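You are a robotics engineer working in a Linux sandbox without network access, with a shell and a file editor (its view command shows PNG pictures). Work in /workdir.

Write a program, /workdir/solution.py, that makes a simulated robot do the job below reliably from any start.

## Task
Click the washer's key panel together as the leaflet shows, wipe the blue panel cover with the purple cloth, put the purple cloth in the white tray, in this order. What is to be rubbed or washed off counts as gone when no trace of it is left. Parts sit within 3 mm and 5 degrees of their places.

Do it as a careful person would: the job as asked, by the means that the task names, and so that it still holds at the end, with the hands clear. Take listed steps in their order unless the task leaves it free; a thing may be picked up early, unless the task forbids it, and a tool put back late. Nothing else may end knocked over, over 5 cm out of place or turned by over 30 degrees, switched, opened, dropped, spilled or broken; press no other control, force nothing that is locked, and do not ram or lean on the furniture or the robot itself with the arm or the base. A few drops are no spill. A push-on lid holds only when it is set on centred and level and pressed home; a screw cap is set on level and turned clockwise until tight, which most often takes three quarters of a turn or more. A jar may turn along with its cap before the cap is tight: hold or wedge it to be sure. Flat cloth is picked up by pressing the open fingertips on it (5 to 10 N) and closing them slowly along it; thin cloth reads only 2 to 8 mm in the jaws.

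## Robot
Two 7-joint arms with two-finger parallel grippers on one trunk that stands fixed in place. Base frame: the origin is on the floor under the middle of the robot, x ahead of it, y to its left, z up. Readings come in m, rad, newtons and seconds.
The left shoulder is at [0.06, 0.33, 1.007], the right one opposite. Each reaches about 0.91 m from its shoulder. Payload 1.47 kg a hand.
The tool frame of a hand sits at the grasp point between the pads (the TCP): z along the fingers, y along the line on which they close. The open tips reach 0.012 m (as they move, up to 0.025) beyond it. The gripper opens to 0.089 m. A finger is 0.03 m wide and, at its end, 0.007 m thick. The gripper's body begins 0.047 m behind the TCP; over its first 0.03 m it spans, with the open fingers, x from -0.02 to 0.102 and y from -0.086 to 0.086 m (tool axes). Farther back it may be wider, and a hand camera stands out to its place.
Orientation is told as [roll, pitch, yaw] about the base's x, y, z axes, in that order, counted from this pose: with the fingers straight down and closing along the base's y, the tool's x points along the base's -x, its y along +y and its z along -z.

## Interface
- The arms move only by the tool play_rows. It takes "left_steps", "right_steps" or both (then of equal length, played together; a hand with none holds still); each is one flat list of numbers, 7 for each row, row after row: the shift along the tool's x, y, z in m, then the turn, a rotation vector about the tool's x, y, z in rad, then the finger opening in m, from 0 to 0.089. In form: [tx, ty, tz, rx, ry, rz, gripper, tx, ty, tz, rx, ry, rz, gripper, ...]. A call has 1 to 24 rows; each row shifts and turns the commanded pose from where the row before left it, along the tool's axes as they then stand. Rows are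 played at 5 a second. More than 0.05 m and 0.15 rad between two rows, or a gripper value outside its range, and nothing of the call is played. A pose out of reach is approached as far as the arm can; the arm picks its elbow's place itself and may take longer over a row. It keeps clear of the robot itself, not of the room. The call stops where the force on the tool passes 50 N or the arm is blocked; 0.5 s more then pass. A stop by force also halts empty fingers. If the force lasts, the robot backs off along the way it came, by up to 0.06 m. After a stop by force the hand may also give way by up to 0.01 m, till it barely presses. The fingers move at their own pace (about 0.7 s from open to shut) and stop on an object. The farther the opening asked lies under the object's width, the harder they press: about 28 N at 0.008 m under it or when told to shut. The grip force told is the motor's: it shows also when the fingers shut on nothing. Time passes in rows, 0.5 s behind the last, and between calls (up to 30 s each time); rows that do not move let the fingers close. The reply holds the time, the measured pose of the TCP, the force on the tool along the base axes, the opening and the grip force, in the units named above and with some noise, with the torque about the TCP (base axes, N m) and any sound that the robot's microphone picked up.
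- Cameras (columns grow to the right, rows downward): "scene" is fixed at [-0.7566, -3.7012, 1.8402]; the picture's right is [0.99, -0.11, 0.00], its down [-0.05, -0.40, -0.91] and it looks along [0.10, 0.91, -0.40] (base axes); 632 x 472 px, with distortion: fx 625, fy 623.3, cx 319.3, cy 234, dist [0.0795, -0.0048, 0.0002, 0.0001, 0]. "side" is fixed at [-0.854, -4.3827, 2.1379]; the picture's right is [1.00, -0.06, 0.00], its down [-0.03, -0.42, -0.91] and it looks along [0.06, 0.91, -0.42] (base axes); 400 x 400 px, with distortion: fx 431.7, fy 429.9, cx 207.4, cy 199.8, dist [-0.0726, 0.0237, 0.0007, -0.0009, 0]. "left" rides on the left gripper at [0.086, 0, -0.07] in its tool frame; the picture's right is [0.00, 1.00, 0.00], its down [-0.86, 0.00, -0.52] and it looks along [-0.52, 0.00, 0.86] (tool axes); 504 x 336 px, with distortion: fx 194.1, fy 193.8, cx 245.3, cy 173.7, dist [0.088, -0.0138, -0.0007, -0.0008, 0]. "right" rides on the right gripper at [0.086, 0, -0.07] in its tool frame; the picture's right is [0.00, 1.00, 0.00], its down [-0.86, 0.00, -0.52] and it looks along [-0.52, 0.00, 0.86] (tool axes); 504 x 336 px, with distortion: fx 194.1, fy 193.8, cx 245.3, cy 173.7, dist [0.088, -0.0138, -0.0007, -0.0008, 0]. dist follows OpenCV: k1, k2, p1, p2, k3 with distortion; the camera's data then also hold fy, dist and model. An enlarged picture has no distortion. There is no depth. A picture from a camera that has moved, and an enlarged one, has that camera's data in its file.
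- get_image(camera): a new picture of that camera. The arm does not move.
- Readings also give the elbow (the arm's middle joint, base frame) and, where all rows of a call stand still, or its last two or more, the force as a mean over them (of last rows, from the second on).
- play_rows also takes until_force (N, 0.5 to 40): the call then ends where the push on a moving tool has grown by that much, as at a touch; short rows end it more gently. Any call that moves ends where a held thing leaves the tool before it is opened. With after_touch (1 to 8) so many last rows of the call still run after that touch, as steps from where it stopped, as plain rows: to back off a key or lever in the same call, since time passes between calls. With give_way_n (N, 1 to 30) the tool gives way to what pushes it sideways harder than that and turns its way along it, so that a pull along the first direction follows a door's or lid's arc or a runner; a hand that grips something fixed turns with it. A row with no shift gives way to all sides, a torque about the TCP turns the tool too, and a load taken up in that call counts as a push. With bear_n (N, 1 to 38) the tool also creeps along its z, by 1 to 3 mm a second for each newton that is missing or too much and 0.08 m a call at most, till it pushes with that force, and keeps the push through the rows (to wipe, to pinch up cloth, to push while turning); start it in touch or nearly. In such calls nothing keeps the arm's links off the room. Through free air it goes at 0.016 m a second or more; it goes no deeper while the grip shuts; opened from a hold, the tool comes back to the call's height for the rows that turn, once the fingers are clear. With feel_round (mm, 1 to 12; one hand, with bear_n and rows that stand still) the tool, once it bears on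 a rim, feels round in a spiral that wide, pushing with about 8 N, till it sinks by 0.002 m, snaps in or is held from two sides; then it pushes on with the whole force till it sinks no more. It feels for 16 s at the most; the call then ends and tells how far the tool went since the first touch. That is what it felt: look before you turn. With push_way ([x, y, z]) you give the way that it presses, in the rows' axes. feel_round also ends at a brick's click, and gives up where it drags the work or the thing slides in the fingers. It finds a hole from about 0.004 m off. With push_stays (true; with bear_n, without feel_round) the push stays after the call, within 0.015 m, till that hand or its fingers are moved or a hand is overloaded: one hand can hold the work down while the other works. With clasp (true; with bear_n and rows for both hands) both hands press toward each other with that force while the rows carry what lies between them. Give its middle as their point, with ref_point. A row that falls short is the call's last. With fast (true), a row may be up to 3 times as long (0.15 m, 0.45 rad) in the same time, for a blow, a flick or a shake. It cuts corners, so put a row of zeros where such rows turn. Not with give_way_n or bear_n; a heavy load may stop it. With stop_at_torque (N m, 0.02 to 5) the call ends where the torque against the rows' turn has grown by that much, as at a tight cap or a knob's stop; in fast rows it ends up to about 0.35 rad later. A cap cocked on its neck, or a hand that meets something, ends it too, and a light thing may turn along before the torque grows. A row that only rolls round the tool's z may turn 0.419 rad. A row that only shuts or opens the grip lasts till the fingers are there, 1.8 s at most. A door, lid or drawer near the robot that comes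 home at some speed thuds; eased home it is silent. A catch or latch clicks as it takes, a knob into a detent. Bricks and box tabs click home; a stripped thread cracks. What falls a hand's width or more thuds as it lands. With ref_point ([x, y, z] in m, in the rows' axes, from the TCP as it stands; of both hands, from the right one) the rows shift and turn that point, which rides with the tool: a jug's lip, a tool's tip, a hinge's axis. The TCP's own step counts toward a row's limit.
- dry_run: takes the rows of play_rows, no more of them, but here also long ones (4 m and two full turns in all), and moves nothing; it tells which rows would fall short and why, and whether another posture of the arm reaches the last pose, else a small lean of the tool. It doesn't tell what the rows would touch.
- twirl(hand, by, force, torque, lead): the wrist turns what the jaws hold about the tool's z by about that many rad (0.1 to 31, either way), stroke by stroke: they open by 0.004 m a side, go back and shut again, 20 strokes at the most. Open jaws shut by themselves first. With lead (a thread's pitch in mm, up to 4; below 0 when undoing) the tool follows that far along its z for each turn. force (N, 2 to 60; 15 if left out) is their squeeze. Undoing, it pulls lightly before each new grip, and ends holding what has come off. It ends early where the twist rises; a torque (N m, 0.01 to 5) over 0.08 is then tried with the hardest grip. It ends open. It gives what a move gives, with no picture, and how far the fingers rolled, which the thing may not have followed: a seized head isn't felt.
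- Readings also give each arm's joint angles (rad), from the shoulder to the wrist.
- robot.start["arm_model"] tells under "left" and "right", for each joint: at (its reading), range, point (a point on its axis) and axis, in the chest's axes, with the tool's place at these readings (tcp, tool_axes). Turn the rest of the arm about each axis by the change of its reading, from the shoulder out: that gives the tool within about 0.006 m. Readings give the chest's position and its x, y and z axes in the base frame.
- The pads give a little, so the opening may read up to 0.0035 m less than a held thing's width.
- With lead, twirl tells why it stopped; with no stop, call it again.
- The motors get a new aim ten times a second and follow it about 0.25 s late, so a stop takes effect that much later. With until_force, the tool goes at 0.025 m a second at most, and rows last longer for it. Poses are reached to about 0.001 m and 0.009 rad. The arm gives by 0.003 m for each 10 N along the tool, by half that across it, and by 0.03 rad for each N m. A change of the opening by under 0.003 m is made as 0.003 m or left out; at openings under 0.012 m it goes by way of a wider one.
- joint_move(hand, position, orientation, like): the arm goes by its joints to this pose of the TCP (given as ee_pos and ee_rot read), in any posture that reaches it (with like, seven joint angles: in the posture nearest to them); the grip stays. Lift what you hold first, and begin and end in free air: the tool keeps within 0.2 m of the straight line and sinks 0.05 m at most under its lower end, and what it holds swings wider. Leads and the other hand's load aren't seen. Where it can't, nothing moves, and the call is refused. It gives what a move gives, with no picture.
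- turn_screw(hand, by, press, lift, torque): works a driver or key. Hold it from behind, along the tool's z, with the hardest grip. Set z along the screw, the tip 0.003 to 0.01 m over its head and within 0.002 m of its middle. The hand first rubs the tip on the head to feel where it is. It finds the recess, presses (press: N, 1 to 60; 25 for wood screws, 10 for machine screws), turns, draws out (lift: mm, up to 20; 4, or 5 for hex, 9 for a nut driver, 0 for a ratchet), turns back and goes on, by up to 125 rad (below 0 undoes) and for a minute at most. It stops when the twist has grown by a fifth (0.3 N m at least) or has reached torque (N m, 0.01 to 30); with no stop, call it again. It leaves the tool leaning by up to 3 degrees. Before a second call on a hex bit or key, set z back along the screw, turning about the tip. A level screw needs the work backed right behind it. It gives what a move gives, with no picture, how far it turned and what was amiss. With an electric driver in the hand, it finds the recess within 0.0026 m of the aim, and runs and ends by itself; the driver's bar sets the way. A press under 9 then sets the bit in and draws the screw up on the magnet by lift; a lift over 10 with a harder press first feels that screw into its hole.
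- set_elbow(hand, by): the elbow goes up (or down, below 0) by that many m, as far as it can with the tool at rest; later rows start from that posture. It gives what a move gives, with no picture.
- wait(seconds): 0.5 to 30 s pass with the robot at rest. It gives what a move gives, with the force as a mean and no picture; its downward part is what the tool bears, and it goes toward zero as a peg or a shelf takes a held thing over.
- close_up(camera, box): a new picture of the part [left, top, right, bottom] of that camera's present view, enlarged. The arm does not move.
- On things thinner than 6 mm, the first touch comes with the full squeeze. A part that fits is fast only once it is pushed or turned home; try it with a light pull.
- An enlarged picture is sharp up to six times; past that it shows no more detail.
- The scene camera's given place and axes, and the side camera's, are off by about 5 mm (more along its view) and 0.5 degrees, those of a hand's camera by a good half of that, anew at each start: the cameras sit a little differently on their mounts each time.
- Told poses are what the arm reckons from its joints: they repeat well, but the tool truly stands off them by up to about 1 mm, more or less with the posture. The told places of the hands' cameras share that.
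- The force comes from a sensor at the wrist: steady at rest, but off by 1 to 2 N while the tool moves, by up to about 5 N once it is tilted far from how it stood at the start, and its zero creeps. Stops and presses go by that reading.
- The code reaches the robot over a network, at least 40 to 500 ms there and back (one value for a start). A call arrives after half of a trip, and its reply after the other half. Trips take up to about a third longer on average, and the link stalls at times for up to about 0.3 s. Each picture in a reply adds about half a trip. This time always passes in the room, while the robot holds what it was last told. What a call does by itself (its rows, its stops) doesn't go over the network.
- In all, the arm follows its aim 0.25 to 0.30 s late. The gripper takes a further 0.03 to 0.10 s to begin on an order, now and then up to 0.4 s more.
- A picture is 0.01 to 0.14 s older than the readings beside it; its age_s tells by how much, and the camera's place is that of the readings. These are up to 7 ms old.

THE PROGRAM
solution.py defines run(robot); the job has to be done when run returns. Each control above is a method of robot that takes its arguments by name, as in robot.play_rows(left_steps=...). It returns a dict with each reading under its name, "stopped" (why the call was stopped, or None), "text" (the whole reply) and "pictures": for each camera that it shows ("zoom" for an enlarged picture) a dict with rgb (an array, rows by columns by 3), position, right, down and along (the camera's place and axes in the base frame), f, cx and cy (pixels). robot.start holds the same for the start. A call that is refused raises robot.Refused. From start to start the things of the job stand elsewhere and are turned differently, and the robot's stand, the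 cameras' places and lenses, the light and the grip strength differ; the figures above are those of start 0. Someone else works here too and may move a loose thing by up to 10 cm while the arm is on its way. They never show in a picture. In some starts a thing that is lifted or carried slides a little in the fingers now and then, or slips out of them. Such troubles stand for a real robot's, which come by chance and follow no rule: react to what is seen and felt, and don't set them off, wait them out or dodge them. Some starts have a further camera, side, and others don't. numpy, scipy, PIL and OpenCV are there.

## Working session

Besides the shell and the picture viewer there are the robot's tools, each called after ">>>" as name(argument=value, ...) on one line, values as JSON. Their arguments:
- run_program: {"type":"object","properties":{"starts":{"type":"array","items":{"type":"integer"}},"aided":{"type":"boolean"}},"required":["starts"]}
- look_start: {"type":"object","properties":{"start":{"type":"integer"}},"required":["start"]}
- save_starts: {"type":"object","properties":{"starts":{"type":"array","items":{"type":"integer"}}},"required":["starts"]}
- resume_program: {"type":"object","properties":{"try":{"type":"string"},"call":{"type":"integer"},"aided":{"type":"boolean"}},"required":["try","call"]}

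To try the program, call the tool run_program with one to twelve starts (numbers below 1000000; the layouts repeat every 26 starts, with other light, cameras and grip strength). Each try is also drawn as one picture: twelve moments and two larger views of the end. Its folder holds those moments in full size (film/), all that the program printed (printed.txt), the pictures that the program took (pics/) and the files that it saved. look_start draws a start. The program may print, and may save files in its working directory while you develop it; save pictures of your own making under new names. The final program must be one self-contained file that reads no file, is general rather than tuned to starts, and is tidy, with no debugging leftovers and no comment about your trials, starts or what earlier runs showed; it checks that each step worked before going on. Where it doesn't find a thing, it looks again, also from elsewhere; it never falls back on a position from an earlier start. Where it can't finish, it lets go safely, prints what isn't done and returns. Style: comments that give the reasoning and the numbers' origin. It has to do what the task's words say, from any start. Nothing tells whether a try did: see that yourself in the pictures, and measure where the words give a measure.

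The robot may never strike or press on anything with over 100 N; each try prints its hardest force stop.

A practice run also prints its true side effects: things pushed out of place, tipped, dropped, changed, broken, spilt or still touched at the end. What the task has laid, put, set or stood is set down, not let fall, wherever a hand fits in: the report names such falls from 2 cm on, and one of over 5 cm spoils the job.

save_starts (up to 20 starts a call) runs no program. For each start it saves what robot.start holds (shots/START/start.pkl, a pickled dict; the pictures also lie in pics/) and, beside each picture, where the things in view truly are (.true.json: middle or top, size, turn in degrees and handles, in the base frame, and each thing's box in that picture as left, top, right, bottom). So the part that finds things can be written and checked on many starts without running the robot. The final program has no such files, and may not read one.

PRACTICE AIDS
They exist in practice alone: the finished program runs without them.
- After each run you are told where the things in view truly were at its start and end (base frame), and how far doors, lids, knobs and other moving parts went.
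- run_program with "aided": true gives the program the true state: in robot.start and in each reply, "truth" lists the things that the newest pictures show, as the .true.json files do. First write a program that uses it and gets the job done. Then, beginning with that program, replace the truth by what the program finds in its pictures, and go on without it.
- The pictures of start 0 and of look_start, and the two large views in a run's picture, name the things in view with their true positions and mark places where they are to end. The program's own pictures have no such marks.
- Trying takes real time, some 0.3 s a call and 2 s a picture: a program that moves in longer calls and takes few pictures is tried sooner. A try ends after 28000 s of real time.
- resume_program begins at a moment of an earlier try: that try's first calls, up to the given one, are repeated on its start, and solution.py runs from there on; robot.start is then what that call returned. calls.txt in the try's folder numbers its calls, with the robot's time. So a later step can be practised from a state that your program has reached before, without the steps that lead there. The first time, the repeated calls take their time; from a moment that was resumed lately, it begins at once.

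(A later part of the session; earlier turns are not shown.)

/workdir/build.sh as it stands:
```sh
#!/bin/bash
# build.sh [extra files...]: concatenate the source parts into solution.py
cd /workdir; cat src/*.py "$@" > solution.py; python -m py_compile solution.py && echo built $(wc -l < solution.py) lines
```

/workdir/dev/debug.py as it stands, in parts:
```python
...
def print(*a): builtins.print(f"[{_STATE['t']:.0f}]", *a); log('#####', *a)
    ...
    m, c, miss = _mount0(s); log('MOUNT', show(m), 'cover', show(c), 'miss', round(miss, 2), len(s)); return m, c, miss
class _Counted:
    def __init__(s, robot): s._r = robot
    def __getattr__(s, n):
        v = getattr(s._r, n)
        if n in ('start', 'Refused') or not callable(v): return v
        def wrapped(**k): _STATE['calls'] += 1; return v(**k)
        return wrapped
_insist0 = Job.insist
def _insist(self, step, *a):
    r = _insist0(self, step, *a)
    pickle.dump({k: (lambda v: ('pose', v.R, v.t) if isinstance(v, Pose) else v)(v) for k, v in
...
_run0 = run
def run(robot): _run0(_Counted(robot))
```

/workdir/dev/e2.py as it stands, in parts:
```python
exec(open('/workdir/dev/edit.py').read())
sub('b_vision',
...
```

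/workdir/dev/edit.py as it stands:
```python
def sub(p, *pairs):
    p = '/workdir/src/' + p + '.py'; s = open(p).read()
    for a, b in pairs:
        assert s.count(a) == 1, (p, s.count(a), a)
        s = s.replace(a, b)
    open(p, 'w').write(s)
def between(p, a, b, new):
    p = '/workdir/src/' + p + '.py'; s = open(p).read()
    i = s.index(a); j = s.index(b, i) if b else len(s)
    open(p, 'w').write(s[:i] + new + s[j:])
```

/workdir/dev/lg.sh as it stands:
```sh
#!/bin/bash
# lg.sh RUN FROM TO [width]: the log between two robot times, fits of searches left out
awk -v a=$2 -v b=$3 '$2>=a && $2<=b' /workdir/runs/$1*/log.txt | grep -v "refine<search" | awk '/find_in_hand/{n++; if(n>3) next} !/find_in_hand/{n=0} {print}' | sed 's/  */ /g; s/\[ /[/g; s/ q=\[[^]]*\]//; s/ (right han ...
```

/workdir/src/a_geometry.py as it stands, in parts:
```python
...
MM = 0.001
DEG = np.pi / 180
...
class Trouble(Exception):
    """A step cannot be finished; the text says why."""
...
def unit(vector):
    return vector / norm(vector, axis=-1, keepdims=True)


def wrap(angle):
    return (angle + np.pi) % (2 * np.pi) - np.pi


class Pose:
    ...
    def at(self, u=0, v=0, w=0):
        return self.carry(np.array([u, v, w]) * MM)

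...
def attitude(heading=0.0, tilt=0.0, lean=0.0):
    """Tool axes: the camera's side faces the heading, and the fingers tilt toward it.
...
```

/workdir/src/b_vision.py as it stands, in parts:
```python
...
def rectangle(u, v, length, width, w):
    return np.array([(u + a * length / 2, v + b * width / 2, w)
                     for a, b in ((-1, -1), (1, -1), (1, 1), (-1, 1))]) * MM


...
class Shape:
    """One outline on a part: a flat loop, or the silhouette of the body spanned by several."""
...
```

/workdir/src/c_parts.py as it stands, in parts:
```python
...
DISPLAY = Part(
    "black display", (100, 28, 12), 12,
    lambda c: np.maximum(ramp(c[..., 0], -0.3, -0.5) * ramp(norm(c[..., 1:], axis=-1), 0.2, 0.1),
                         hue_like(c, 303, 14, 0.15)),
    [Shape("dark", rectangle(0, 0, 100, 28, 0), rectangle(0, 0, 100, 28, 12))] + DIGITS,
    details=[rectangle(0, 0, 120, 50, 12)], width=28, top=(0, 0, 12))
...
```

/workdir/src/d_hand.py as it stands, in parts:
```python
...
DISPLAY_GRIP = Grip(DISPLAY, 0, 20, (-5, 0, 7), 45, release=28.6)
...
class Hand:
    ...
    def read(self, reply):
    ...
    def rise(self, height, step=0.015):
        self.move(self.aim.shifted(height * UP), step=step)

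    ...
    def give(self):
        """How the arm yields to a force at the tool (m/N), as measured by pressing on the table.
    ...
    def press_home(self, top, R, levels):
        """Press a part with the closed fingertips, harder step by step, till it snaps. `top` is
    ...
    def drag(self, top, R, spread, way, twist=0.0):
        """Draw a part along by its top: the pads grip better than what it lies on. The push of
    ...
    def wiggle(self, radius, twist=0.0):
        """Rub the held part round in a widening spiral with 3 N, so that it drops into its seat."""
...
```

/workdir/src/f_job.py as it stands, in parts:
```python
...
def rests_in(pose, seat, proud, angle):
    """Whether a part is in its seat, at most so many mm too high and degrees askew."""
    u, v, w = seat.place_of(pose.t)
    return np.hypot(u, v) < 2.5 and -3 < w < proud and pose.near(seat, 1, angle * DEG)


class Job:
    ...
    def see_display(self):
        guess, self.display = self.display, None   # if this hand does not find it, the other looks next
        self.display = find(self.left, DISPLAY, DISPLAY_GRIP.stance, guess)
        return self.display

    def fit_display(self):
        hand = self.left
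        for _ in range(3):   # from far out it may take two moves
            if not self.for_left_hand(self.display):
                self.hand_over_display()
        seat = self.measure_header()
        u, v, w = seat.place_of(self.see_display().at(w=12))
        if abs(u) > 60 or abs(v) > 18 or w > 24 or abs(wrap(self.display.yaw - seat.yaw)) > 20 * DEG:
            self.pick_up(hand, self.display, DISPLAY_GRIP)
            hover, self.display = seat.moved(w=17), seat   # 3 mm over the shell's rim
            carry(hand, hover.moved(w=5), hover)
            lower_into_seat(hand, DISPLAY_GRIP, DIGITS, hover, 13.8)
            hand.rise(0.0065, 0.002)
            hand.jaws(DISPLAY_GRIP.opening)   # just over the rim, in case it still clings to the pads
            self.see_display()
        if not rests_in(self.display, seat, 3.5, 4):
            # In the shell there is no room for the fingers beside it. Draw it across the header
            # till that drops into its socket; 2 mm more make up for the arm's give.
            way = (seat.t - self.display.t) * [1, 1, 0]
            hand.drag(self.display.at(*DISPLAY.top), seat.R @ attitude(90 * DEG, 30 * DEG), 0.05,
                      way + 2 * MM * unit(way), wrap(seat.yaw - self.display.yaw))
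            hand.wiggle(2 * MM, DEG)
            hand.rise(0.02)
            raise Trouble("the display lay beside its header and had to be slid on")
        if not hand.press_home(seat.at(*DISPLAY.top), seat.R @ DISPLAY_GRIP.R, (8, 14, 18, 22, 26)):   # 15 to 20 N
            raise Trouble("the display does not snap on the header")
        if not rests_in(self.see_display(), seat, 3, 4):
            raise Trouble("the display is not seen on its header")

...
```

```bash
cd /workdir && python - <<'E'
exec(open('dev/edit.py').read())
sub('c_parts', ('[Shape("dark", rectangle(0, 0, 100, 28, 0), rectangle(0, 0, 100, 28, 12))]', '[Shape("any", rectangle(0, 0, 100, 28, 0), rectangle(0, 0, 100, 28, 12))]'))
between('f_job', "        if not rests_in(self.display, seat, 3.5, 4):", "        if not rests_in(self.see_display(), seat, 3, 4):", '''        top, R = seat.at(*DISPLAY.top), seat.R @ DISPLAY_GRIP.R
        if not (rests_in(self.display, seat, 4, 4) and hand.press_home(top, R, (8, 14, 18, 22, 26))):   # up to 22 N
            # In the shell there is no room for the fingers beside it. Draw it across the header
            # till that drops into its socket; 2 mm more make up for the arm's give.
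            way = (seat.t - self.display.t) * [1, 1, 0]
            hand.drag(self.display.at(*DISPLAY.top), seat.R @ attitude(90 * DEG, 30 * DEG), 0.05,
                      way + 2 * MM * unit(way), wrap(seat.yaw - self.display.yaw))
            hand.wiggle(2 * MM, DEG)
            hand.rise(0.02)
            raise Trouble("the display lay beside its header and had to be slid on")
''')
s=open('dev/debug.py').read()
s=s.replace("        def wrapped(**k): _STATE['calls'] += 1; return v(**k)\n", """        def wrapped(**k):
            _STATE['calls'] += 1
            if _STATE['calls'] > _STATE.get('limit', 650): raise _Enough()
            return v(**k)
""").replace("class _Counted:", "class _Enough(Exception): pass\nclass _Counted:").replace("def run(robot): _run0(_Counted(robot))", """def run(robot):
    try: _run0(_Counted(robot))
    except _Enough: print('CUT OFF by the development wrapper')""")
open('dev/debug.py','w').write(s)
E
./build.sh dev/debug.py; dev/lg.sh 033_start46 125 200 230 | head -70; grep -c "search" runs/033_start55/log.txt
```

```text
built 1685 lines
 73 125.1 L travel<find n=5 p=[732.2 73.7 851.2] a=[0.1 15. 0. ] d=[0.1 -0. -0.7] gap=88.7 F=[0.2 -0.4 0.3] e=0.25
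 74 125.1 PIC 23 left find<fit_board []
 74 125.1 fit board refine<find [762.4 51.1 760.8] [-0.5 -0. -89.9] moved [-0.1 0.8 0.5] [-0.5 -0. 0.1] share 0.89 weak 0.59 n 1645
 74 125.1 fit board refine<find [762.4 51.1 760.8] [-0.1 -0. -89.9] moved [0. 0. -0.] [-0.1 -0. 0. ] share 0.89 weak 0.61 n 1648
 74 125.1 ##### Done: the board on its pins
 75 127.2 L park<travel n=5 p=[731.9 73.6 900.7] a=[0.2 15. 0. ] d=[-0.3 -0.1 0.1] gap=88.7 F=[0.3 -0.4 -0.4] e=0.25
 77 132.6 R travel<round n=10 p=[584.5 -48.3 935.4] a=[-0.1 31.1 0.1] d=[-0.3 0.9 -1.2] gap=88.7 F=[0.1 0. -0.1] e=-0.29
 78 132.6 PIC 24 right round<hand_over_display []
 79 135.1 R travel<survey n=8 p=[592.9 -229.4 957.2] a=[0. 31.2 0.1] d=[-0.2 0.6 0.6] gap=88.7 F=[0. 0. -0.1] e=-0.32
 80 135.1 PIC 25 right survey<leads []
 81 138.3 R travel<find n=9 p=[660.9 -307.2 823.7] a=[0.2 21. -0.4] d=[-0. -0.5 0.2] gap=88.7 F=[-0.1 0. 0. ] e=-0.35
 83 138.3 PIC 26 right find<hand_over_display [(332, 504)]
 84 140.2 R travel<find n=4 p=[660.9 -307.2 831.2] a=[0.2 21. -0.4] d=[-0. -0.2 0.3] gap=88.7 F=[-0.1 -0.1 -0.1] e=-0.35
 85 142.2 R travel<find n=7 p=[710.9 -306.4 823.7] a=[0. 20.9 0.1] d=[-0. 0.3 0.2] gap=88.7 F=[-0.1 0. 0. ] e=-0.35
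 87 142.2 PIC 27 right find<hand_over_display [(332, 504)]
 87 142.2 fit display refine<find [736.5 -306.1 742. ] [1.9 -0.2 -56.7] moved [-0.4 0.1 1.7] [-0.8 0. -0.2] share 0.83 weak 0.68 n 1452
 87 142.2 fit display refine<find [736.4 -306.2 741.9] [0.7 -0.1 -56.7] moved [0. 0.2 1. ] [0.7 -0.1 0. ] share 0.85 weak 0.70 n 1493
 88 144.9 R travel<hand_over_display n=4 p=[710.7 -306.7 831.1] a=[0. 20.9 0.1] d=[-0.2 -0.1 0.2] gap=88.7 F=[-0.1 0. -0.2] e=-0.35
 89 149.6 R travel<hand_over_display n=20 p=[734.2 -302.6 830.6] a=[123.3 10. 0. ] d=[0.3 -0.2 -0.3] gap=45.2 F=[0. 0.1 0. ] e=-0.39
 90 151.1 R take<pick_up n=4 p=[733.9 -302.4 794.7] a=[123.3 10. 0. ] d=[-0. 0. -0.2] gap=45.2 F=[0.1 0. -0.2] e=-0.39
 91 153.8 R touch<take n=6 p=[733.6 -302.9 771.5] a=[123.3 10. 0. ] d=[-0.3 -0.5 0.7] gap=45.2 F=[0.1 -0.1 -0.1] e=-0.39
 92 154.9 R take<pick_up n=2 p=[733.6 -303.3 771.4] a=[123.3 10. 0. ] d=[-0.3 -0.9 0.6] gap=45.2 F=[0.1 0. -0.1] e=-0.39
 93 156.8 R jaws<take n=4 p=[733.5 -303.3 771.5] a=[123.3 10. 0.1] d=[-0.4 -0.9 0.7] gap=28.1 F=[-0.1 0. 0.2] e=-0.39
 95 164.7 R carry<hand_over_display n=32 p=[669.1 42.7 782.2] a=[90. 10. 0.1] d=[-0.1 -1.2 1.8] gap=28.1 F=[0.1 0.1 -0.2] e=-0.25
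 96 166.8 R touch<set_down n=11 p=[669.7 42.9 772. ] a=[90. 10. 0.1] d=[0. 0. 0.] gap=28.1 F=[0.1 -0.2 0.4] e=-0.25 stopped in row 7 
 97 168.5 R jaws<release n=4 p=[669.7 42.9 772.1] a=[90. 10. 0.1] d=[0. 0. 0.1] gap=45.2 F=[0. -0.1 0.1] e=-0.25
 98 170.9 R park<travel n=9 p=[668.9 42.6 901. ] a=[90. 10. 0.1] d=[-0.8 -0.3 0.1] gap=45.2 F=[0.1 0. -0.1] e=-0.24
 100 177.4 L travel<measure_header n=17 p=[762. 210.1 864.3] a=[-89.9 19.9 -0.2] d=[-0. -0.4 0.1] gap=88.7 F=[0.2 -0.6 0. ] e=0.33
 102 177.4 PIC 28 left measure_header<fit_display [(332, 504)]
 102 177.4 fit board measure_header<fit_display [761.5 50.2 760.4] [-0.1 0. -89.9] moved [0.9 -0.9 -0.4] [-0.1 0. -0. ] share 0.78 weak 0.50 n 527
 103 180.8 L travel<find n=8 p=[620.1 65.1 836.7] a=[-89.9 20. -0.2] d=[0.1 0.7 0.4] gap=88.7 F=[0.3 -0.3 -0.1] e=0.30
 105 180.8 PIC 29 left find<see_display [(332, 504)]
 106 182.9 L travel<find n=5 p=[669.8 64.5 836.3] a=[-90.1 19.9 0.3] d=[-0.2 0.1 0. ] gap=88.7 F=[0.2 -0.2 0.2] e=0.30
 108 182.9 PIC 30 left find<see_display [(332, 504)]
 108 182.9 fit display refine<find [670. 39.4 740.5] [-0.1 -0.4 -90. ] moved [0.6 0. -0.4] [-0.1 -0.4 -0.1] share 0.80 weak 0.71 n 1377
 108 182.9 fit display refine<find [670. 39.4 740.4] [-0. -0.3 -90. ] moved [0.1 0. -0.1] [-0. -0.3 0. ] share 0.79 weak 0.70 n 1375
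 109 185.1 L take<pick_up n=4 p=[670.1 38.2 799.9] a=[-89.9 20. 0. ] d=[0.1 -0.6 0.1] gap=44.7 F=[0.1 -0.5 -0.2] e=0.28
 110 187.0 L touch<take n=6 p=[670.2 39.1 775.6] a=[-89.9 20. -0.1] d=[0.1 0.6 -0.3] gap=44.7 F=[0.4 -0.5 0.1] e=0.28
 111 188.0 L take<pick_up n=2 p=[670.3 39. 776.1] a=[-89.9 20. 0. ] d=[0.2 0.5 0.2] gap=44.7 F=[0.4 -0.6 0. ] e=0.28
 112 189.9 L jaws<take n=4 p=[670.3 39.1 776. ] a=[-89.9 20. 0. ] d=[0.2 0.6 0.1] gap=28.1 F=[0.3 -0.4 0.3] e=0.28
 113 194.0 L carry<fit_display n=17 p=[761.8 155. 815.2] a=[-90. 20. 0.] d=[0.2 0.2 0.2] gap=28.1 F=[0.3 -0.4 -0.3] e=0.31
 115 194.0 PIC 31 left lower_into_seat<fit_display [(332, 504)]
 115 194.0 fit other find_in_hand<lower_into_seat [762.8 155. 780. ] [0.1 -0.3 -90.1] moved [0.5 1.2 0.4] [0.1 -0.3 0.1] share 0.89 weak 0.79 n 534
 116 196.3 L nudge<lower_into_seat n=6 p=[760.4 155.5 814.7] a=[-90. 20. 0.1] d=[-0.1 0.4 0.1] gap=28.1 F=[0.1 -0.3 -0.3] e=0.31
 118 196.3 PIC 32 left lower_into_seat<fit_display [(332, 504)]
 118 196.3 fit other find_in_hand<lower_into_seat [761.3 155.6 779.7] [0.5 -0.4 -90.1] moved [-0.1 -0.1 0.2] [0.3 -0.1 -0.1] share 0.87 weak 0.82 n 521
 119 199.2 L touch<lower_into_seat n=11 p=[760.4 155.5 799.9] a=[-90. 20. 0.] d=[0. 0. 0.] gap=28.1 F=[0. -0.7 0.6] e=0.31 stopped in row 9 
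196
```

>>> run_program(starts=[46,50,52,53,54,55], aided=true)

```text
start 46: the program ran to its end; ended at 764 s after 436 calls; force stops 0; side effects: none; picture: runs/034_start46/film.png
truly, at the start (base frame, m): green circuit board middle [0.667, 0.104, 0.747], turned -94.0 degrees; black display block middle [0.736, -0.306, 0.746], turned -57.0 degrees; blue panel cover middle [0.562, 0.107, 0.747], turned -95.0 degrees; silver key cap middle [0.647, -0.162, 0.75], turned -163.0 degrees; silver key cap middle [0.656, -0.123, 0.75], turned -180.0 degrees; silver key cap middle [0.575, -0.339, 0.75], turned -157.0 degrees; silver key cap middle [0.611, -0.276, 0.75], turned 164.0 degrees; red key cap middle [0.564, -0.171, 0.75], turned -178.0 degrees; green key cap middle [0.661, -0.291, 0.75], turned 162.0 degrees; purple cloth middle [0.62, 0.382, 0.743], its own corners [[0.53, 0.426, 0.742], [0.531, 0.425, 0.745], [0.71, 0.421, 0.745], [0.709, 0.424, 0.742]], 56% lying open; panel tray top [0.86, 0.385, 0.744], turned -90.0 degrees; beige panel shell middle [0.76, 0.05, 0.764], turned -90.0 degrees
truly, at the end (base frame, m): green circuit board middle [0.76, 0.05, 0.767], turned -90.0 degrees; black display block middle [0.76, 0.155, 0.769], turned -90.0 degrees; blue panel cover middle [0.76, 0.05, 0.772], turned -90.0 degrees; silver key cap middle [0.76, 0.04, 0.778], turned 171.0 degrees; silver key cap middle [0.76, 0.01, 0.778], turned -169.0 degrees; green key cap middle [0.76, -0.115, 0.778], turned -171.0 degrees; purple cloth middle [0.878, 0.361, 0.758], its own corners [[0.865, 0.342, 0.745], [0.855, 0.334, 0.746], [0.845, 0.389, 0.745], [0.852, 0.364, 0.745]], 25% lying open; panel tray top [0.86, 0.385, 0.744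], turned -90.0 degrees; white tray middle [0.86, 0.385, 0.755], turned -90.0 degrees; beige panel shell middle [0.76, 0.05, 0.764], turned -90.0 degrees
[122] Done: the board on its pins
[243] Done: the display on its header
[308] Done: the cover on the shell
[364] Done: the silver cap in hole 1
[411] Done: the silver cap in hole 2
[456] Done: the silver cap in hole 3
[500] Done: the silver cap in hole 4
[544] Done: the red cap in hole 5
[561]   the jaws did not close on the cap
[610] Done: the green cap in hole 6
[611] Done: the check of the caps
[712] Done: the cover wiped
[764] Done: the cloth in the tray

start 50: the program ran to its end; ended at 707 s after 455 calls; force stops 0; side effects: none; picture: runs/034_start50/film.png
truly, at the start (base frame, m): green circuit board middle [0.656, 0.029, 0.747], turned -90.0 degrees; black display block middle [0.742, -0.298, 0.746], turned -110.0 degrees; blue panel cover middle [0.592, 0.101, 0.747], turned -90.0 degrees; silver key cap middle [0.63, -0.264, 0.75], turned 168.0 degrees; silver key cap middle [0.537, -0.127, 0.75], turned -163.0 degrees; silver key cap middle [0.589, -0.309, 0.75], turned 158.0 degrees; silver key cap middle [0.551, -0.208, 0.75], turned -165.0 degrees; red key cap middle [0.614, -0.216, 0.75], turned -178.0 degrees; green key cap middle [0.676, -0.189, 0.75], turned 158.0 degrees; purple cloth middle [0.62, 0.382, 0.743], its own corners [[0.53, 0.426, 0.742], [0.531, 0.425, 0.745], [0.71, 0.421, 0.745], [0.709, 0.424, 0.742]], 56% lying open; panel tray top [0.86, 0.385, 0.744], turned -90.0 degrees; beige panel shell middle [0.76, 0.05, 0.764], turned -90.0 degrees
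truly, at the end (base frame, m): green circuit board middle [0.759, 0.051, 0.767], turned -90.0 degrees; black display block middle [0.76, 0.156, 0.769], turned -90.0 degrees; blue panel cover middle [0.76, 0.05, 0.772], turned -90.0 degrees; purple cloth middle [0.878, 0.349, 0.761], its own corners [[0.87, 0.388, 0.746], [0.866, 0.366, 0.745], [0.853, 0.416, 0.746], [0.867, 0.389, 0.749]], 31% lying open; panel tray top [0.86, 0.385, 0.744], turned -90.0 degrees; white tray middle [0.86, 0.385, 0.755], turned -90.0 degrees; beige panel shell middle [0.76, 0.05, 0.764], turned -90.0 degrees
[81]   the green circuit board slipped out of the fingers
[117] Done: the board on its pins
[228] Done: the display on its header
[289] Done: the cover on the shell
[341] Done: the silver cap in hole 1
[385] Done: the silver cap in hole 2
[428] Done: the silver cap in hole 3
[486] Done: the silver cap in hole 4
[527] Done: the red cap in hole 5
[567] Done: the green cap in hole 6
[569] Done: the check of the caps
[661] Done: the cover wiped
[707] Done: the cloth in the tray

start 52: the program ran to its end; ended at 702 s after 430 calls; force stops 0; side effects: none; picture: runs/034_start52/film.png
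truly, at the start (base frame, m): green circuit board middle [0.65, 0.036, 0.747], turned -90.0 degrees; black display block middle [0.75, -0.283, 0.746], turned -55.0 degrees; blue panel cover middle [0.563, 0.092, 0.747], turned -85.0 degrees; silver key cap middle [0.556, -0.198, 0.75], turned -162.0 degrees; silver key cap middle [0.704, -0.192, 0.75], turned -167.0 degrees; silver key cap middle [0.62, -0.25, 0.75], turned -166.0 degrees; silver key cap middle [0.575, -0.249, 0.75], turned -175.0 degrees; red key cap middle [0.644, -0.185, 0.75], turned 168.0 degrees; green key cap middle [0.645, -0.314, 0.75], turned 165.0 degrees; purple cloth middle [0.62, 0.382, 0.743], its own corners [[0.53, 0.426, 0.742], [0.531, 0.425, 0.745], [0.71, 0.421, 0.745], [0.709, 0.424, 0.742]], 56% lying open; panel tray top [0.86, 0.385, 0.744], turned -90.0 degrees; teal t-shirt middle [0.771, -0.689, 0.742], its own corners (two of the hem, then the upper outer ends) [[0.565, -0.887, 0.742], [0.518, -0.557, 0.742], [0.85, -0.424, 0.743], [0.92, -0.923, 0.743]], the middle of its top edge [0.972, -0.661, 0.742], 100% lying open
truly, at the end (base frame, m): green circuit board middle [0.76, 0.05, 0.767], turned -90.0 degrees; black display block middle [0.761, 0.155, 0.769], turned -90.0 degrees; blue panel cover middle [0.76, 0.05, 0.772], turned -90.0 degrees; purple cloth middle [0.878, 0.343, 0.757], its own corners [[0.874, 0.329, 0.745], [0.854, 0.319, 0.746], [0.851, 0.394, 0.747], [0.85, 0.368, 0.745]], 28% lying open; panel tray top [0.86, 0.379, 0.744], turned -90.0 degrees; white tray middle [0.86, 0.379, 0.755], turned -90.0 degrees; beige panel shell middle [0.76, 0.05, 0.764], turned -90.0 degrees
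[104] Done: the board on its pins
[210] Done: the display on its header
[272] Done: the cover on the shell
[325] Done: the silver cap in hole 1
[373] Done: the silver cap in hole 2
[390]   the jaws did not close on the cap
[438] Done: the silver cap in hole 3
[484] Done: the silver cap in hole 4
[528] Done: the red cap in hole 5
[573] Done: the green cap in hole 6
[575] Done: the check of the caps
[674] Done: the cover wiped
[702] Done: the cloth in the tray

start 53: the program ran to its end; ended at 709 s after 432 calls; force stops 0; side effects: none; picture: runs/034_start53/film.png
truly, at the start (base frame, m): green circuit board middle [0.668, 0.113, 0.747], turned -87.0 degrees; black display block middle [0.76, -0.252, 0.746], turned -126.0 degrees; blue panel cover middle [0.572, 0.05, 0.747], turned -86.0 degrees; silver key cap middle [0.624, -0.27, 0.75], turned 175.0 degrees; silver key cap middle [0.661, -0.128, 0.75], turned 178.0 degrees; silver key cap middle [0.546, -0.228, 0.75], turned -179.0 degrees; silver key cap middle [0.671, -0.169, 0.75], turned -159.0 degrees; red key cap middle [0.649, -0.215, 0.75], turned 168.0 degrees; green key cap middle [0.558, -0.283, 0.75], turned 152.0 degrees; purple cloth middle [0.62, 0.382, 0.743], its own corners [[0.53, 0.426, 0.742], [0.531, 0.425, 0.745], [0.71, 0.421, 0.745], [0.709, 0.424, 0.742]], 56% lying open; panel tray top [0.86, 0.385, 0.744], turned -90.0 degrees
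truly, at the end (base frame, m): green circuit board middle [0.759, 0.051, 0.767], turned -90.0 degrees; black display block middle [0.759, 0.156, 0.769], turned -90.0 degrees; blue panel cover middle [0.759, 0.05, 0.772], turned -90.0 degrees; silver key cap middle [0.759, 0.041, 0.778], turned -155.0 degrees; silver key cap middle [0.759, -0.019, 0.778], turned 177.0 degrees; silver key cap middle [0.759, -0.049, 0.778], turned -150.0 degrees; silver key cap middle [0.759, 0.011, 0.778], turned -143.0 degrees; red key cap middle [0.759, -0.082, 0.778], turned -175.0 degrees; green key cap middle [0.759, -0.114, 0.778], turned -177.0 degrees; purple cloth middle [0.88, 0.344, 0.762], its own corners [[0.876, 0.387, 0.749], [0.866, 0.373, 0.747], [0.854, 0.409, 0.746], [0.862, 0.375, 0.752]], 28% lying open; panel tray top [0.86, 0.385, 0.744], turned -90.0 degrees; white tray middle [0.86, 0.385, 0.755], turned -90.0 degrees; beige panel shell middle [0.759, 0.05, 0.764], turned -90.0 degrees
[96] Done: the board on its pins
[212] Done: the display on its header
[274] Done: the cover on the shell
[328] Done: the silver cap in hole 1
[372] Done: the silver cap in hole 2
[422] Done: the silver cap in hole 3
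[475] Done: the silver cap in hole 4
[518] Done: the red cap in hole 5
[563] Done: the green cap in hole 6
[565] Done: the check of the caps
[662] Done: the cover wiped
[709] Done: the cloth in the tray

start 54: the program ran to its end; ended at 986 s after 527 calls; force stops 0; side effects: none; picture: runs/034_start54/film.png
truly, at the start (base frame, m): green circuit board middle [0.658, 0.001, 0.747], turned -88.0 degrees; black display block middle [0.753, -0.304, 0.746], turned -58.0 degrees; blue panel cover middle [0.569, 0.02, 0.747], turned -95.0 degrees; silver key cap middle [0.539, -0.256, 0.75], turned 156.0 degrees; silver key cap middle [0.667, -0.215, 0.75], turned 176.0 degrees; silver key cap middle [0.617, -0.344, 0.75], turned 173.0 degrees; silver key cap middle [0.632, -0.257, 0.75], turned -160.0 degrees; red key cap middle [0.714, -0.188, 0.75], turned 161.0 degrees; green key cap middle [0.684, -0.294, 0.75], turned 178.0 degrees; purple cloth middle [0.62, 0.382, 0.743], its own corners [[0.53, 0.426, 0.742], [0.531, 0.425, 0.745], [0.71, 0.421, 0.745], [0.709, 0.424, 0.742]], 56% lying open; panel tray top [0.86, 0.385, 0.744], turned -90.0 degrees; teal t-shirt middle [0.771, -0.689, 0.742], its own corners (two of the hem, then the upper outer ends) [[0.565, -0.887, 0.742], [0.518, -0.557, 0.742], [0.85, -0.424, 0.743], [0.92, -0.923, 0.743]], the middle of its top edge [0.972, -0.661, 0.742], 100% lying open
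truly, at the end (base frame, m): green circuit board middle [0.76, 0.051, 0.767], turned -90.0 degrees; black display block middle [0.76, 0.156, 0.769], turned -90.0 degrees; blue panel cover middle [0.76, 0.05, 0.772], turned -90.0 degrees; silver key cap middle [0.759, -0.05, 0.779], turned 173.0 degrees; silver key cap middle [0.76, -0.019, 0.778], turned 155.0 degrees; silver key cap middle [0.76, 0.041, 0.778], turned -155.0 degrees; silver key cap middle [0.76, 0.011, 0.778], turned -133.0 degrees; red key cap middle [0.76, -0.082, 0.778], turned -138.0 degrees; green key cap middle [0.759, -0.114, 0.778], turned -152.0 degrees; purple cloth middle [0.879, 0.358, 0.76], its own corners [[0.874, 0.36, 0.746], [0.855, 0.355, 0.746], [0.857, 0.413, 0.747], [0.864, 0.39, 0.745]], 29% lying open; panel tray top [0.86, 0.385, 0.744], turned -90.0 degrees; white tray middle [0.86, 0.385, 0.755], turned -90.0 degrees; beige panel shell middle [0.76, 0.05, 0.764], turned -90.0 degrees
[190] Done: the board on its pins
[230]   the black display slipped out of the fingers
[337] Done: the display on its header
[399] Done: the cover on the shell
[454] Done: the silver cap in hole 1
[502] Done: the silver cap in hole 2
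[520]   the jaws did not close on the cap
[543]   the cap slipped out of the fingers
[551]   the silver cap has to be set upright in the open first
[581]   the silver cap has to be set upright in the open first
[598]   the right arm cannot reach that far
[613]   the right arm cannot reach that far
[614]   the right arm cannot reach that far
[634]   the silver cap has to be set upright in the open first
[703] Done: the silver cap in hole 3
[746] Done: the silver cap in hole 4
[792] Done: the red cap in hole 5
[838] Done: the green cap in hole 6
[840] Done: the check of the caps
[934] Done: the cover wiped
[986] Done: the cloth in the tray

start 55: the program ran to its end; ended at 788 s after 482 calls; force stops 0; side effects: none; picture: runs/034_start55/film.png
truly, at the start (base frame, m): green circuit board middle [0.666, 0.073, 0.747], turned -90.0 degrees; black display block middle [0.77, -0.253, 0.746], turned -94.0 degrees; blue panel cover middle [0.58, 0.052, 0.747], turned -89.0 degrees; silver key cap middle [0.605, -0.253, 0.75], turned -168.0 degrees; silver key cap middle [0.666, -0.156, 0.75], turned -158.0 degrees; silver key cap middle [0.571, -0.328, 0.75], turned -163.0 degrees; silver key cap middle [0.644, -0.271, 0.75], turned -172.0 degrees; red key cap middle [0.699, -0.245, 0.75], turned 154.0 degrees; green key cap middle [0.607, -0.207, 0.75], turned -153.0 degrees; purple cloth middle [0.62, 0.382, 0.743], its own corners [[0.53, 0.426, 0.742], [0.531, 0.425, 0.745], [0.71, 0.421, 0.745], [0.709, 0.424, 0.742]], 56% lying open; panel tray top [0.86, 0.385, 0.744], turned -90.0 degrees; teal t-shirt middle [0.771, -0.689, 0.742], its own corners (two of the hem, then the upper outer ends) [[0.565, -0.887, 0.742], [0.518,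 -0.557, 0.742], [0.85, -0.424, 0.743], [0.92, -0.923, 0.743]], the middle of its top edge [0.972, -0.661, 0.742], 100% lying open
truly, at the end (base frame, m): green circuit board middle [0.76, 0.051, 0.767], turned -90.0 degrees; black display block middle [0.76, 0.156, 0.769], turned -90.0 degrees; blue panel cover middle [0.76, 0.05, 0.772], turned -90.0 degrees; purple cloth middle [0.879, 0.364, 0.76], its own corners [[0.872, 0.367, 0.745], [0.858, 0.374, 0.748], [0.852, 0.422, 0.761], [0.861, 0.396, 0.745]], 28% lying open; panel tray top [0.86, 0.385, 0.744], turned -90.0 degrees; white tray middle [0.86, 0.385, 0.755], turned -90.0 degrees; beige panel shell middle [0.76, 0.05, 0.764], turned -90.0 degrees
[98] Done: the board on its pins
[215]   the black display does not go into its seat
[319] Done: the display on its header
[376] Done: the cover on the shell
[428] Done: the silver cap in hole 1
[468] Done: the silver cap in hole 2
[512] Done: the silver cap in hole 3
[553] Done: the silver cap in hole 4
[595] Done: the red cap in hole 5
[635] Done: the green cap in hole 6
[637] Done: the check of the caps
[736] Done: the cover wiped
[788] Done: the cloth in the tray
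```

```bash
cd /workdir; dev/lg.sh 034_start46 545 578 200 | grep -v "fit other measure_cap"; echo; dev/lg.sh 034_start52 375 392 200 | grep -v "fit other measure_cap";  echo; dev/lg.sh 034_start54 505 522 200 | grep -v "fit other measure_cap"
```

```text
 339 545.6 R travel<caps_in_holes n=5 p=[723.5 -40.7 875.8] a=[-0.4 31.1 0.3] d=[0. -0.5 -0. ] gap=88.7 F=[-0.2 0.3 -0.2] e=-0.26
 341 545.6 PIC 65 right caps_in_holes<fit_cap [(332, 504)]
 341 545.6 fit other measure_cover<caps_in_holes [760.8 50.2 767. ] [-0.1 0. -90.2] moved [-0.4 -0.2 0.8] [-0.1 0. 0. ] share 0.92 weak 0.68 n 648
 342 548.5 R travel<survey n=9 p=[592.6 -230.1 957.1] a=[-0.4 31.1 0.3] d=[-0.5 -0.1 0.5] gap=88.7 F=[-0.3 0.2 0.1] e=-0.32
 343 548.5 PIC 66 right survey<cap_leads []
 344 551.4 R travel<measure_cap n=8 p=[637.7 -277.3 838.7] a=[-30. 24.1 -0.2] d=[-0.2 -0. 0.4] gap=88.7 F=[-0.2 0.1 0.1] e=-0.32
 346 551.4 PIC 67 right measure_cap<take_cap [(332, 504)]
 347 553.9 R take<take_cap n=4 p=[660.9 -291.3 801.9] a=[-29.8 23.9 -0.4] d=[0.3 -0.2 -0.4] gap=31.6 F=[-0.1 0.2 0. ] e=-0.33
 348 555.8 R touch<take n=6 p=[661. -291.3 778.3] a=[-29.8 23.9 -0.4] d=[0.3 -0.1 0.2] gap=31.6 F=[-0.1 0.1 0.1] e=-0.33
 349 556.9 R take<take_cap n=2 p=[660.8 -291.4 778.2] a=[-29.8 23.9 -0.4] d=[0.1 -0.2 0.1] gap=31.6 F=[-0.1 0.1 0.2] e=-0.33
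 350 558.8 R jaws<take n=4 p=[660.8 -291.4 778.2] a=[-29.8 23.9 -0.4] d=[0.1 -0.2 0.1] gap=0.0 F=[-0.1 0.1 0.3] e=-0.33
 351 560.7 R jaws<take n=4 p=[660.8 -291.4 778.2] a=[-29.8 23.9 -0.4] d=[0.1 -0.2 0.1] gap=31.9 F=[-0.1 0.2 0.1] e=-0.33
 351 560.7 ##### the jaws did not close on the cap
 352 563.2 R withdraw<insist n=9 p=[661.2 -291.4 830.5] a=[-29.9 23.9 -0.4] d=[0.5 -0.2 -0.4] gap=31.9 F=[-0.2 0.1 0. ] e=-0.33
 353 565.6 R travel<caps_in_holes n=9 p=[722.9 -39.8 877.1] a=[-0. 31. 0.2] d=[-0.4 -0. 0.4] gap=88.4 F=[-0.1 0.3 0.1] e=-0.27
 355 565.6 PIC 68 right caps_in_holes<fit_cap [(332, 504)]
 355 565.6 fit other measure_cover<caps_in_holes [760.8 50. 767.3] [0. 0.1 -90.2] moved [0.2 0. 0.4] [0. 0.1 -0. ] share 0.94 weak 0.69 n 667
 356 569.0 R travel<survey n=9 p=[593.4 -230.6 957.1] a=[-0. 31. 0.2] d=[0.3 -0.6 0.5] gap=88.4 F=[0.1 0.3 -0.1] e=-0.32
 357 569.0 PIC 69 right survey<cap_leads []
 358 571.5 R travel<measure_cap n=7 p=[679.4 -323.8 838.3] a=[-14.7 23.9 0.1] d=[-0. -0.4 -0. ] gap=88.4 F=[0.2 0.1 0.1] e=-0.36
 360 571.5 PIC 70 right measure_cap<take_cap [(332, 504)]
 361 574.8 R take<take_cap n=5 p=[704.6 -330.3 802.7] a=[-29.9 24.1 -0.2] d=[0.7 0.5 0.4] gap=32.5 F=[0. 0.2 -0.1] e=-0.33
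 362 576.8 R touch<take n=6 p=[704.4 -330.9 777.8] a=[-29.9 24.1 -0.3] d=[0.1 -0.4 -0.7] gap=32.5 F=[0.1 0.1 0.1] e=-0.33
 363 577.9 R take<take_cap n=2 p=[704.4 -330.8 778.1] a=[-29.9 24.1 -0.3] d=[0.1 -0.3 -0.4] gap=32.5 F=[0. 0. 0.2] e=-0.33

 252 377.6 R travel<survey n=9 p=[593.2 -229.8 957.4] a=[-0.2 30.8 0.2] d=[0.1 0.2 0.1] gap=88.8 F=[-0.3 -0.4 -0.1] e=-0.32
 253 377.6 PIC 53 right survey<cap_leads []
 254 380.4 R travel<measure_cap n=8 p=[599.9 -237.2 839.4] a=[-30. 24.2 -0. ] d=[-0. 0.1 0.4] gap=88.8 F=[-0.5 -0.7 -0.1] e=-0.30
 256 380.4 PIC 54 right measure_cap<take_cap [(332, 504)]
 257 383.1 R take<take_cap n=4 p=[619. -248. 802.5] a=[-30.1 24. 0.1] d=[-0.3 0.2 -0.5] gap=31.5 F=[-0.8 -1. -0.1] e=-0.29
 258 385.0 R touch<take n=6 p=[619.3 -247.8 778.6] a=[-30. 24. 0.] d=[0.2 0.3 -0.2] gap=31.5 F=[-1. -0.6 0.1] e=-0.29
 259 386.1 R take<take_cap n=2 p=[619.3 -247.9 778.8] a=[-30. 24. 0.1] d=[0.2 0.2 0. ] gap=31.5 F=[-0.8 -0.6 0.1] e=-0.29
 260 388.4 R jaws<take n=4 p=[619.3 -247.9 778.8] a=[-30. 24. 0.1] d=[0.2 0.2 0. ] gap=0.0 F=[-0.6 -0.5 0.3] e=-0.29
 261 390.3 R jaws<take n=4 p=[619.3 -247.9 778.8] a=[-30. 24. 0.] d=[0.2 0.2 0. ] gap=32.0 F=[-0.8 -0.6 0.1] e=-0.29
 261 390.3 ##### the jaws did not close on the cap

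 275 507.1 R travel<survey n=9 p=[592.7 -229.3 957.7] a=[0.1 31. -0.1] d=[-0.4 0.7 0.5] gap=88.8 F=[0.2 1.1 0.7] e=-0.32
 276 507.1 PIC 62 right survey<cap_leads []
 277 510.0 R travel<measure_cap n=8 p=[517.8 -243. 839.6] a=[-30. 23.9 0. ] d=[-0.1 0.3 0.7] gap=88.8 F=[0. 0.2 0.9] e=-0.32
 279 510.0 PIC 63 right measure_cap<take_cap [(332, 504)]
 280 513.2 R take<take_cap n=4 p=[537.7 -255.1 802.5] a=[-30.3 23.9 -0. ] d=[-0. 0.4 -0.4] gap=32.4 F=[0.2 -0.2 0.7] e=-0.32
 281 515.1 R touch<take n=6 p=[538.1 -255.4 778.5] a=[-30.3 24. 0. ] d=[0.4 -0.1 -0.2] gap=32.4 F=[-0.5 0.3 0.9] e=-0.32
 282 516.2 R take<take_cap n=2 p=[538.1 -255.4 778.6] a=[-30.3 23.9 -0. ] d=[0.4 -0.1 -0.1] gap=32.4 F=[-0.6 0.2 0.8] e=-0.32
 283 518.1 R jaws<take n=4 p=[538.1 -255.4 778.6] a=[-30.3 23.9 -0. ] d=[0.4 -0.1 -0.1] gap=0.0 F=[-0.8 0.4 0.7] e=-0.32
 284 520.0 R jaws<take n=4 p=[538.1 -255.4 778.6] a=[-30.3 23.9 -0. ] d=[0.4 -0.1 -0.1] gap=32.0 F=[-0.7 0.3 0.8] e=-0.32
 284 520.0 ##### the jaws did not close on the cap
```

```bash
cd /workdir && dev/lg.sh 034_start54 530 665 200 | grep -v "fit other measure_cap"
```

```text
 291 531.6 R travel<measure_cap n=6 p=[643.6 -208. 838.6] a=[-14.7 24.2 -0.1] d=[0.2 -0.6 -0.3] gap=88.8 F=[-0.3 0.5 0.6] e=-0.33
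 293 531.6 PIC 66 right measure_cap<take_cap [(332, 504)]
 294 534.7 R take<take_cap n=4 p=[665.3 -214.2 802.3] a=[-15. 23.9 -0.2] d=[-0.3 0.6 -0.6] gap=31.6 F=[-0.5 0.9 0.8] e=-0.33
 295 536.6 R touch<take n=6 p=[666.1 -214.2 778.7] a=[-15. 23.9 -0.2] d=[0.7 0.3 0.1] gap=31.6 F=[0. 0.4 0.7] e=-0.33
 296 537.7 R take<take_cap n=2 p=[665.9 -214.2 778.8] a=[-15. 23.9 -0.2] d=[0.5 0.3 0.2] gap=31.6 F=[-0.1 0.4 0.7] e=-0.33
 297 539.4 R jaws<take n=4 p=[665.9 -214.2 778.7] a=[-15. 23.9 -0.2] d=[0.5 0.3 0.1] gap=19.6 F=[0.3 0.4 0.7] e=-0.33
 298 543.4 R carry<insert_cap n=23 p=[696.4 -18.6 826.8] a=[-0.2 23.9 -0.1] d=[0. 0. 0.] gap=0.0 F=[-0.2 0.9 0.7] e=-0.27 stopped in row 17: the held thing left the tool; the commanded pose is now the
 298 543.4 ##### the cap slipped out of the fingers
 299 545.1 R travel<caps_in_holes n=5 p=[722. -39.5 876.6] a=[0.1 30.8 0.1] d=[-0.4 0.1 -0.1] gap=88.8 F=[0.1 1.1 0.9] e=-0.28
 301 545.1 PIC 67 right caps_in_holes<fit_cap [(332, 504)]
 301 545.1 fit other measure_cover<caps_in_holes [760.2 50.3 767.4] [0. 0.2 -90.1] moved [0.2 0.4 0.4] [0. 0.2 -0. ] share 0.87 weak 0.67 n 969
 302 548.0 R travel<measure_cap n=5 p=[650.8 -38.3 838.8] a=[-0.3 24. 0.1] d=[0.3 -0.3 -0.1] gap=88.8 F=[-0.4 0.7 1.1] e=-0.28
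 304 548.0 PIC 68 right measure_cap<take_cap [(332, 504)]
 305 550.7 R travel<measure_cap n=5 p=[628.3 -125. 838.6] a=[-0.2 24.1 0. ] d=[0.6 0.1 -0.3] gap=88.8 F=[-0.2 0.7 0.9] e=-0.32
 307 550.7 PIC 69 right measure_cap<take_cap [(332, 504)]
 307 550.7 ##### the silver cap has to be set upright in the open first
 308 553.6 R travel<round n=7 p=[552.9 -19.5 937.5] a=[0.2 30.8 -0.2] d=[-0.1 -0.2 0.3] gap=88.8 F=[-0.1 1.4 0.9] e=-0.29
 309 553.6 PIC 70 right round<move_cap []
 310 557.8 R travel<move_cap n=15 p=[671.6 -52. 831. ] a=[75. 15. -0.2] d=[-0.2 -0.3 -0.5] gap=32.0 F=[-0.2 0.4 0.3] e=-0.35
 311 559.3 R take<move_cap n=4 p=[671.9 -52. 791.6] a=[75. 15. -0.2] d=[0.1 -0.3 0.3] gap=32.0 F=[-0.1 0.7 0.4] e=-0.35
 312 561.2 R touch<take n=6 p=[672.2 -51.7 767.7] a=[75. 15. -0.2] d=[0.4 0.2 0.3] gap=32.0 F=[-0.5 -0.1 1.8] e=-0.35
 313 562.3 R take<move_cap n=2 p=[672.2 -51.7 767.7] a=[75. 15. -0.1] d=[0.4 0.2 0.3] gap=32.0 F=[0.1 0.7 2.6] e=-0.35
 314 564.0 R jaws<take n=4 p=[671.7 -51.7 768.1] a=[74.9 15. -0.1] d=[-0.1 0.2 0.7] gap=19.6 F=[-0.2 0.9 3. ] e=-0.35
 315 567.8 R carry<move_cap n=15 p=[595.2 -32.1 779.6] a=[90.2 14.9 0.1] d=[-0.2 0.9 -0.3] gap=19.6 F=[-0.3 0.9 0.2] e=-0.36
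 316 570.0 R touch<set_down n=11 p=[595.9 -32. 768.2] a=[90.1 14.9 0.1] d=[0. 0. 0.] gap=19.6 F=[0. 0.5 0.6] e=-0.36 stopped in row 8 
 317 571.7 R jaws<release n=4 p=[595.9 -32.1 768.1] a=[90.2 14.9 0.1] d=[0. -0.1 -0.1] gap=32.0 F=[-0.1 0.6 0.3] e=-0.36
 318 573.8 R travel<measure_cap n=7 p=[595.2 -31.7 831.2] a=[90.2 14.9 0.1] d=[-0.7 0.3 -0.3] gap=32.0 F=[-0.4 0.3 0.2] e=-0.37
 319 577.7 R travel<measure_cap n=16 p=[570. -19.5 839.5] a=[-0. 24.1 -0.1] d=[0.5 -0.2 0.6] gap=88.8 F=[-0.3 1.2 0.7] e=-0.27
 321 577.7 PIC 71 right measure_cap<take_cap [(332, 504)]
 322 580.9 R travel<measure_cap n=5 p=[570.1 -109.9 838.6] a=[-0.2 24.1 0.2] d=[-0.3 -0.6 -0.3] gap=88.8 F=[0. 1.2 0.1] e=-0.30
 324 580.9 PIC 72 right measure_cap<take_cap [(332, 504)]
 324 580.9 ##### the silver cap has to be set upright in the open first
 325 583.6 R travel<round n=6 p=[552.4 -19.2 936.9] a=[0. 30.9 0. ] d=[-0.6 0.1 -0.3] gap=88.8 F=[-0.3 1.6 0.6] e=-0.28
 326 583.6 PIC 73 right round<move_cap []
 327 588.6 R travel<move_cap n=19 p=[596. -32.3 831.5] a=[91.1 60. 0.4] d=[0. 0.5 0. ] gap=32.4 F=[1.3 3. 1.4] e=-0.30
 328 590.1 R take<move_cap n=4 p=[595.6 -32.7 787.9] a=[91.6 60. -0.2] d=[-0.4 0.1 0.3] gap=32.4 F=[0.8 2.9 0.8] e=-0.30
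 329 592.1 R touch<take n=6 p=[596.2 -32.5 765.5] a=[91.7 60.1 -0.2] d=[0.4 0.2 1.8] gap=32.4 F=[0.8 2.5 3.8] e=-0.30
 330 593.2 R take<move_cap n=2 p=[596.2 -32.5 765.5] a=[91.6 60.1 -0.2] d=[0.4 0.2 1.8] gap=32.4 F=[0.8 2.5 3.8] e=-0.30
 331 595.1 R jaws<take n=4 p=[596.2 -32.3 765.6] a=[91.7 60.4 -0.2] d=[0.4 0.4 1.9] gap=19.6 F=[0.5 2.4 4.9] e=-0.30
 332 597.8 R carry<move_cap n=22 p=[595. 0.2 824.4] a=[91.1 30.2 -0.4] d=[0. 0. 0.] gap=19.6 F=[0. 1.1 0.7] e=-0.23 right hand out of reach, approached as far as the arm can: row 10 (row 10: the arm i
 332 597.8 ##### the right arm cannot reach that far
 333 600.3 R withdraw<insist n=9 p=[596.8 -32.7 844.2] a=[91.2 60.4 0.3] d=[0.6 -0.2 -0.2] gap=19.6 F=[1. 3.2 0.9] e=-0.27
 334 602.2 R withdraw<insist n=6 p=[596.3 -32.7 785.9] a=[91.5 60.3 -0.1] d=[0.1 -0.2 0.4] gap=19.6 F=[1.4 3.4 1.1] e=-0.27
 335 604.7 R touch<withdraw n=9 p=[596.3 -33.2 765.9] a=[91.5 60.3 -0.1] d=[0. 0. 0.] gap=19.6 F=[1. 2.6 1.5] e=-0.27 stopped in row 9 
 336 606.4 R jaws<release n=4 p=[596.3 -33.2 765.9] a=[91.5 60.3 -0.1] d=[0. 0. 0.] gap=30.0 F=[0.9 2.7 0.8] e=-0.27
 337 609.1 R withdraw<insist n=10 p=[596.7 -32.8 831.3] a=[91.5 60.3 -0.1] d=[0.4 0.4 -0.2] gap=30.0 F=[1.3 2.8 0.7] e=-0.27
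 338 613.0 R travel<caps_in_holes n=19 p=[707.7 -37.7 871.6] a=[10.7 34.7 -0.2] d=[0. 0. 0.] gap=88.8 F=[-0.2 1.4 0.1] e=-0.17 right hand out of reach, approached as far as the arm can: row 15 (row 15
 338 613.0 ##### the right arm cannot reach that far
 339 614.0 R park<travel n=4 p=[706.1 -38.2 890.8] a=[10.8 34.6 -0.3] d=[0. 0. 0.] gap=88.8 F=[0. 1.6 0.6] e=-0.18 right hand out of reach, approached as far as the arm can: row 1 (row 1: joint 7 at i
 339 614.0 ##### the right arm cannot reach that far
 340 615.6 R park<travel n=4 p=[705.5 -38.8 901.5] a=[11.2 34.9 -0.1] d=[-0.6 -0.6 0. ] gap=88.8 F=[0.2 1.3 0.6] e=-0.17
 342 624.2 R travel<caps_in_holes n=12 p=[723.3 -39.5 876. ] a=[-0.3 30.6 0.1] d=[0.6 0.2 -1.1] gap=88.8 F=[-0.1 1. 0.2] e=-0.21
 344 624.2 PIC 74 right caps_in_holes<fit_cap [(332, 504)]
 344 624.2 fit other measure_cover<caps_in_holes [760. 50.6 767.1] [0.1 0.2 -90.1] moved [-0.3 -0.1 -0.2] [0.1 0.2 0. ] share 0.87 weak 0.70 n 970
 345 628.1 R travel<survey n=9 p=[593.3 -229.6 957.1] a=[-0.1 30.9 0.1] d=[0.2 0.4 -0.1] gap=88.8 F=[-0.3 1.4 0.9] e=-0.32
 346 628.1 PIC 75 right survey<cap_leads []
 347 631.2 R travel<measure_cap n=9 p=[573. -18.7 838. ] a=[0.3 24.1 -0.1] d=[0.5 -0.7 -0.9] gap=88.8 F=[-0.2 0.8 0.3] e=-0.23
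 349 631.2 PIC 76 right measure_cap<take_cap [(332, 504)]
 350 634.2 R travel<measure_cap n=5 p=[574.1 -107.8 839.1] a=[-0.1 24.1 -0.1] d=[-0.4 0.2 0.2] gap=88.8 F=[0.2 0.8 0.3] e=-0.26
 352 634.2 PIC 77 right measure_cap<take_cap [(332, 504)]
 352 634.2 ##### the silver cap has to be set upright in the open first
 353 636.8 R travel<round n=6 p=[553.2 -19.5 937.4] a=[-0.1 31. -0.2] d=[0.3 -0.5 0.2] gap=88.8 F=[0. 1.2 0.7] e=-0.27
 354 636.8 PIC 78 right round<move_cap []
 355 641.8 R travel<move_cap n=19 p=[597.4 -31.4 831.5] a=[92.1 60.1 -0.1] d=[0.6 0.7 0. ] gap=32.4 F=[0.9 2.9 1.1] e=-0.51
 356 643.3 R take<move_cap n=4 p=[596.3 -32.3 787.4] a=[92.1 60.1 -0.1] d=[-0.5 -0.2 -0.2] gap=32.4 F=[1. 2.7 0.8] e=-0.51
 357 645.3 R touch<take n=6 p=[596.4 -32.5 765.3] a=[92.1 60.2 -0.2] d=[-0.2 -0.3 1.8] gap=32.4 F=[0.4 2.3 4.4] e=-0.51
 358 646.4 R take<move_cap n=2 p=[596.4 -32.5 765.3] a=[92. 60.2 -0.1] d=[-0.2 -0.3 1.8] gap=32.4 F=[0.5 2.4 4.5] e=-0.51
 359 648.3 R jaws<take n=4 p=[596.6 -32. 765.6] a=[91.6 60.1 0. ] d=[0. 0.2 2.1] gap=20.0 F=[-0.9 1.8 4.9] e=-0.51
 360 653.4 R carry<move_cap n=22 p=[595.1 54.4 780.2] a=[90.1 -17.7 0.1] d=[0.6 -0.1 -0.2] gap=20.0 F=[-0.3 -0.1 0.3] e=-0.19
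 361 655.7 R touch<set_down n=11 p=[595.2 54.3 768.7] a=[90.1 -17.7 0.1] d=[0. 0. 0.] gap=20.0 F=[-0.9 -0.1 0.6] e=-0.19 stopped in row 8 
 362 657.4 R jaws<release n=4 p=[595.2 54.3 768.7] a=[90.1 -17.7 0.1] d=[0. 0. 0.] gap=32.0 F=[-0.8 -0.1 0.1] e=-0.19
 363 659.5 R travel<measure_cap n=7 p=[594.8 54.2 831.7] a=[90.1 -17.7 0.1] d=[-0.4 -0.1 0.2] gap=32.0 F=[-0.6 0. -0.1] e=-0.18
 364 664.2 R travel<measure_cap n=20 p=[569.4 41.4 839.4] a=[-0.2 23.7 0.2] d=[-0.1 0.4 0.5] gap=88.8 F=[-0.3 0.7 0.8] e=-0.29
 366 664.2 PIC 79 right measure_cap<take_cap [(332, 504)]
```

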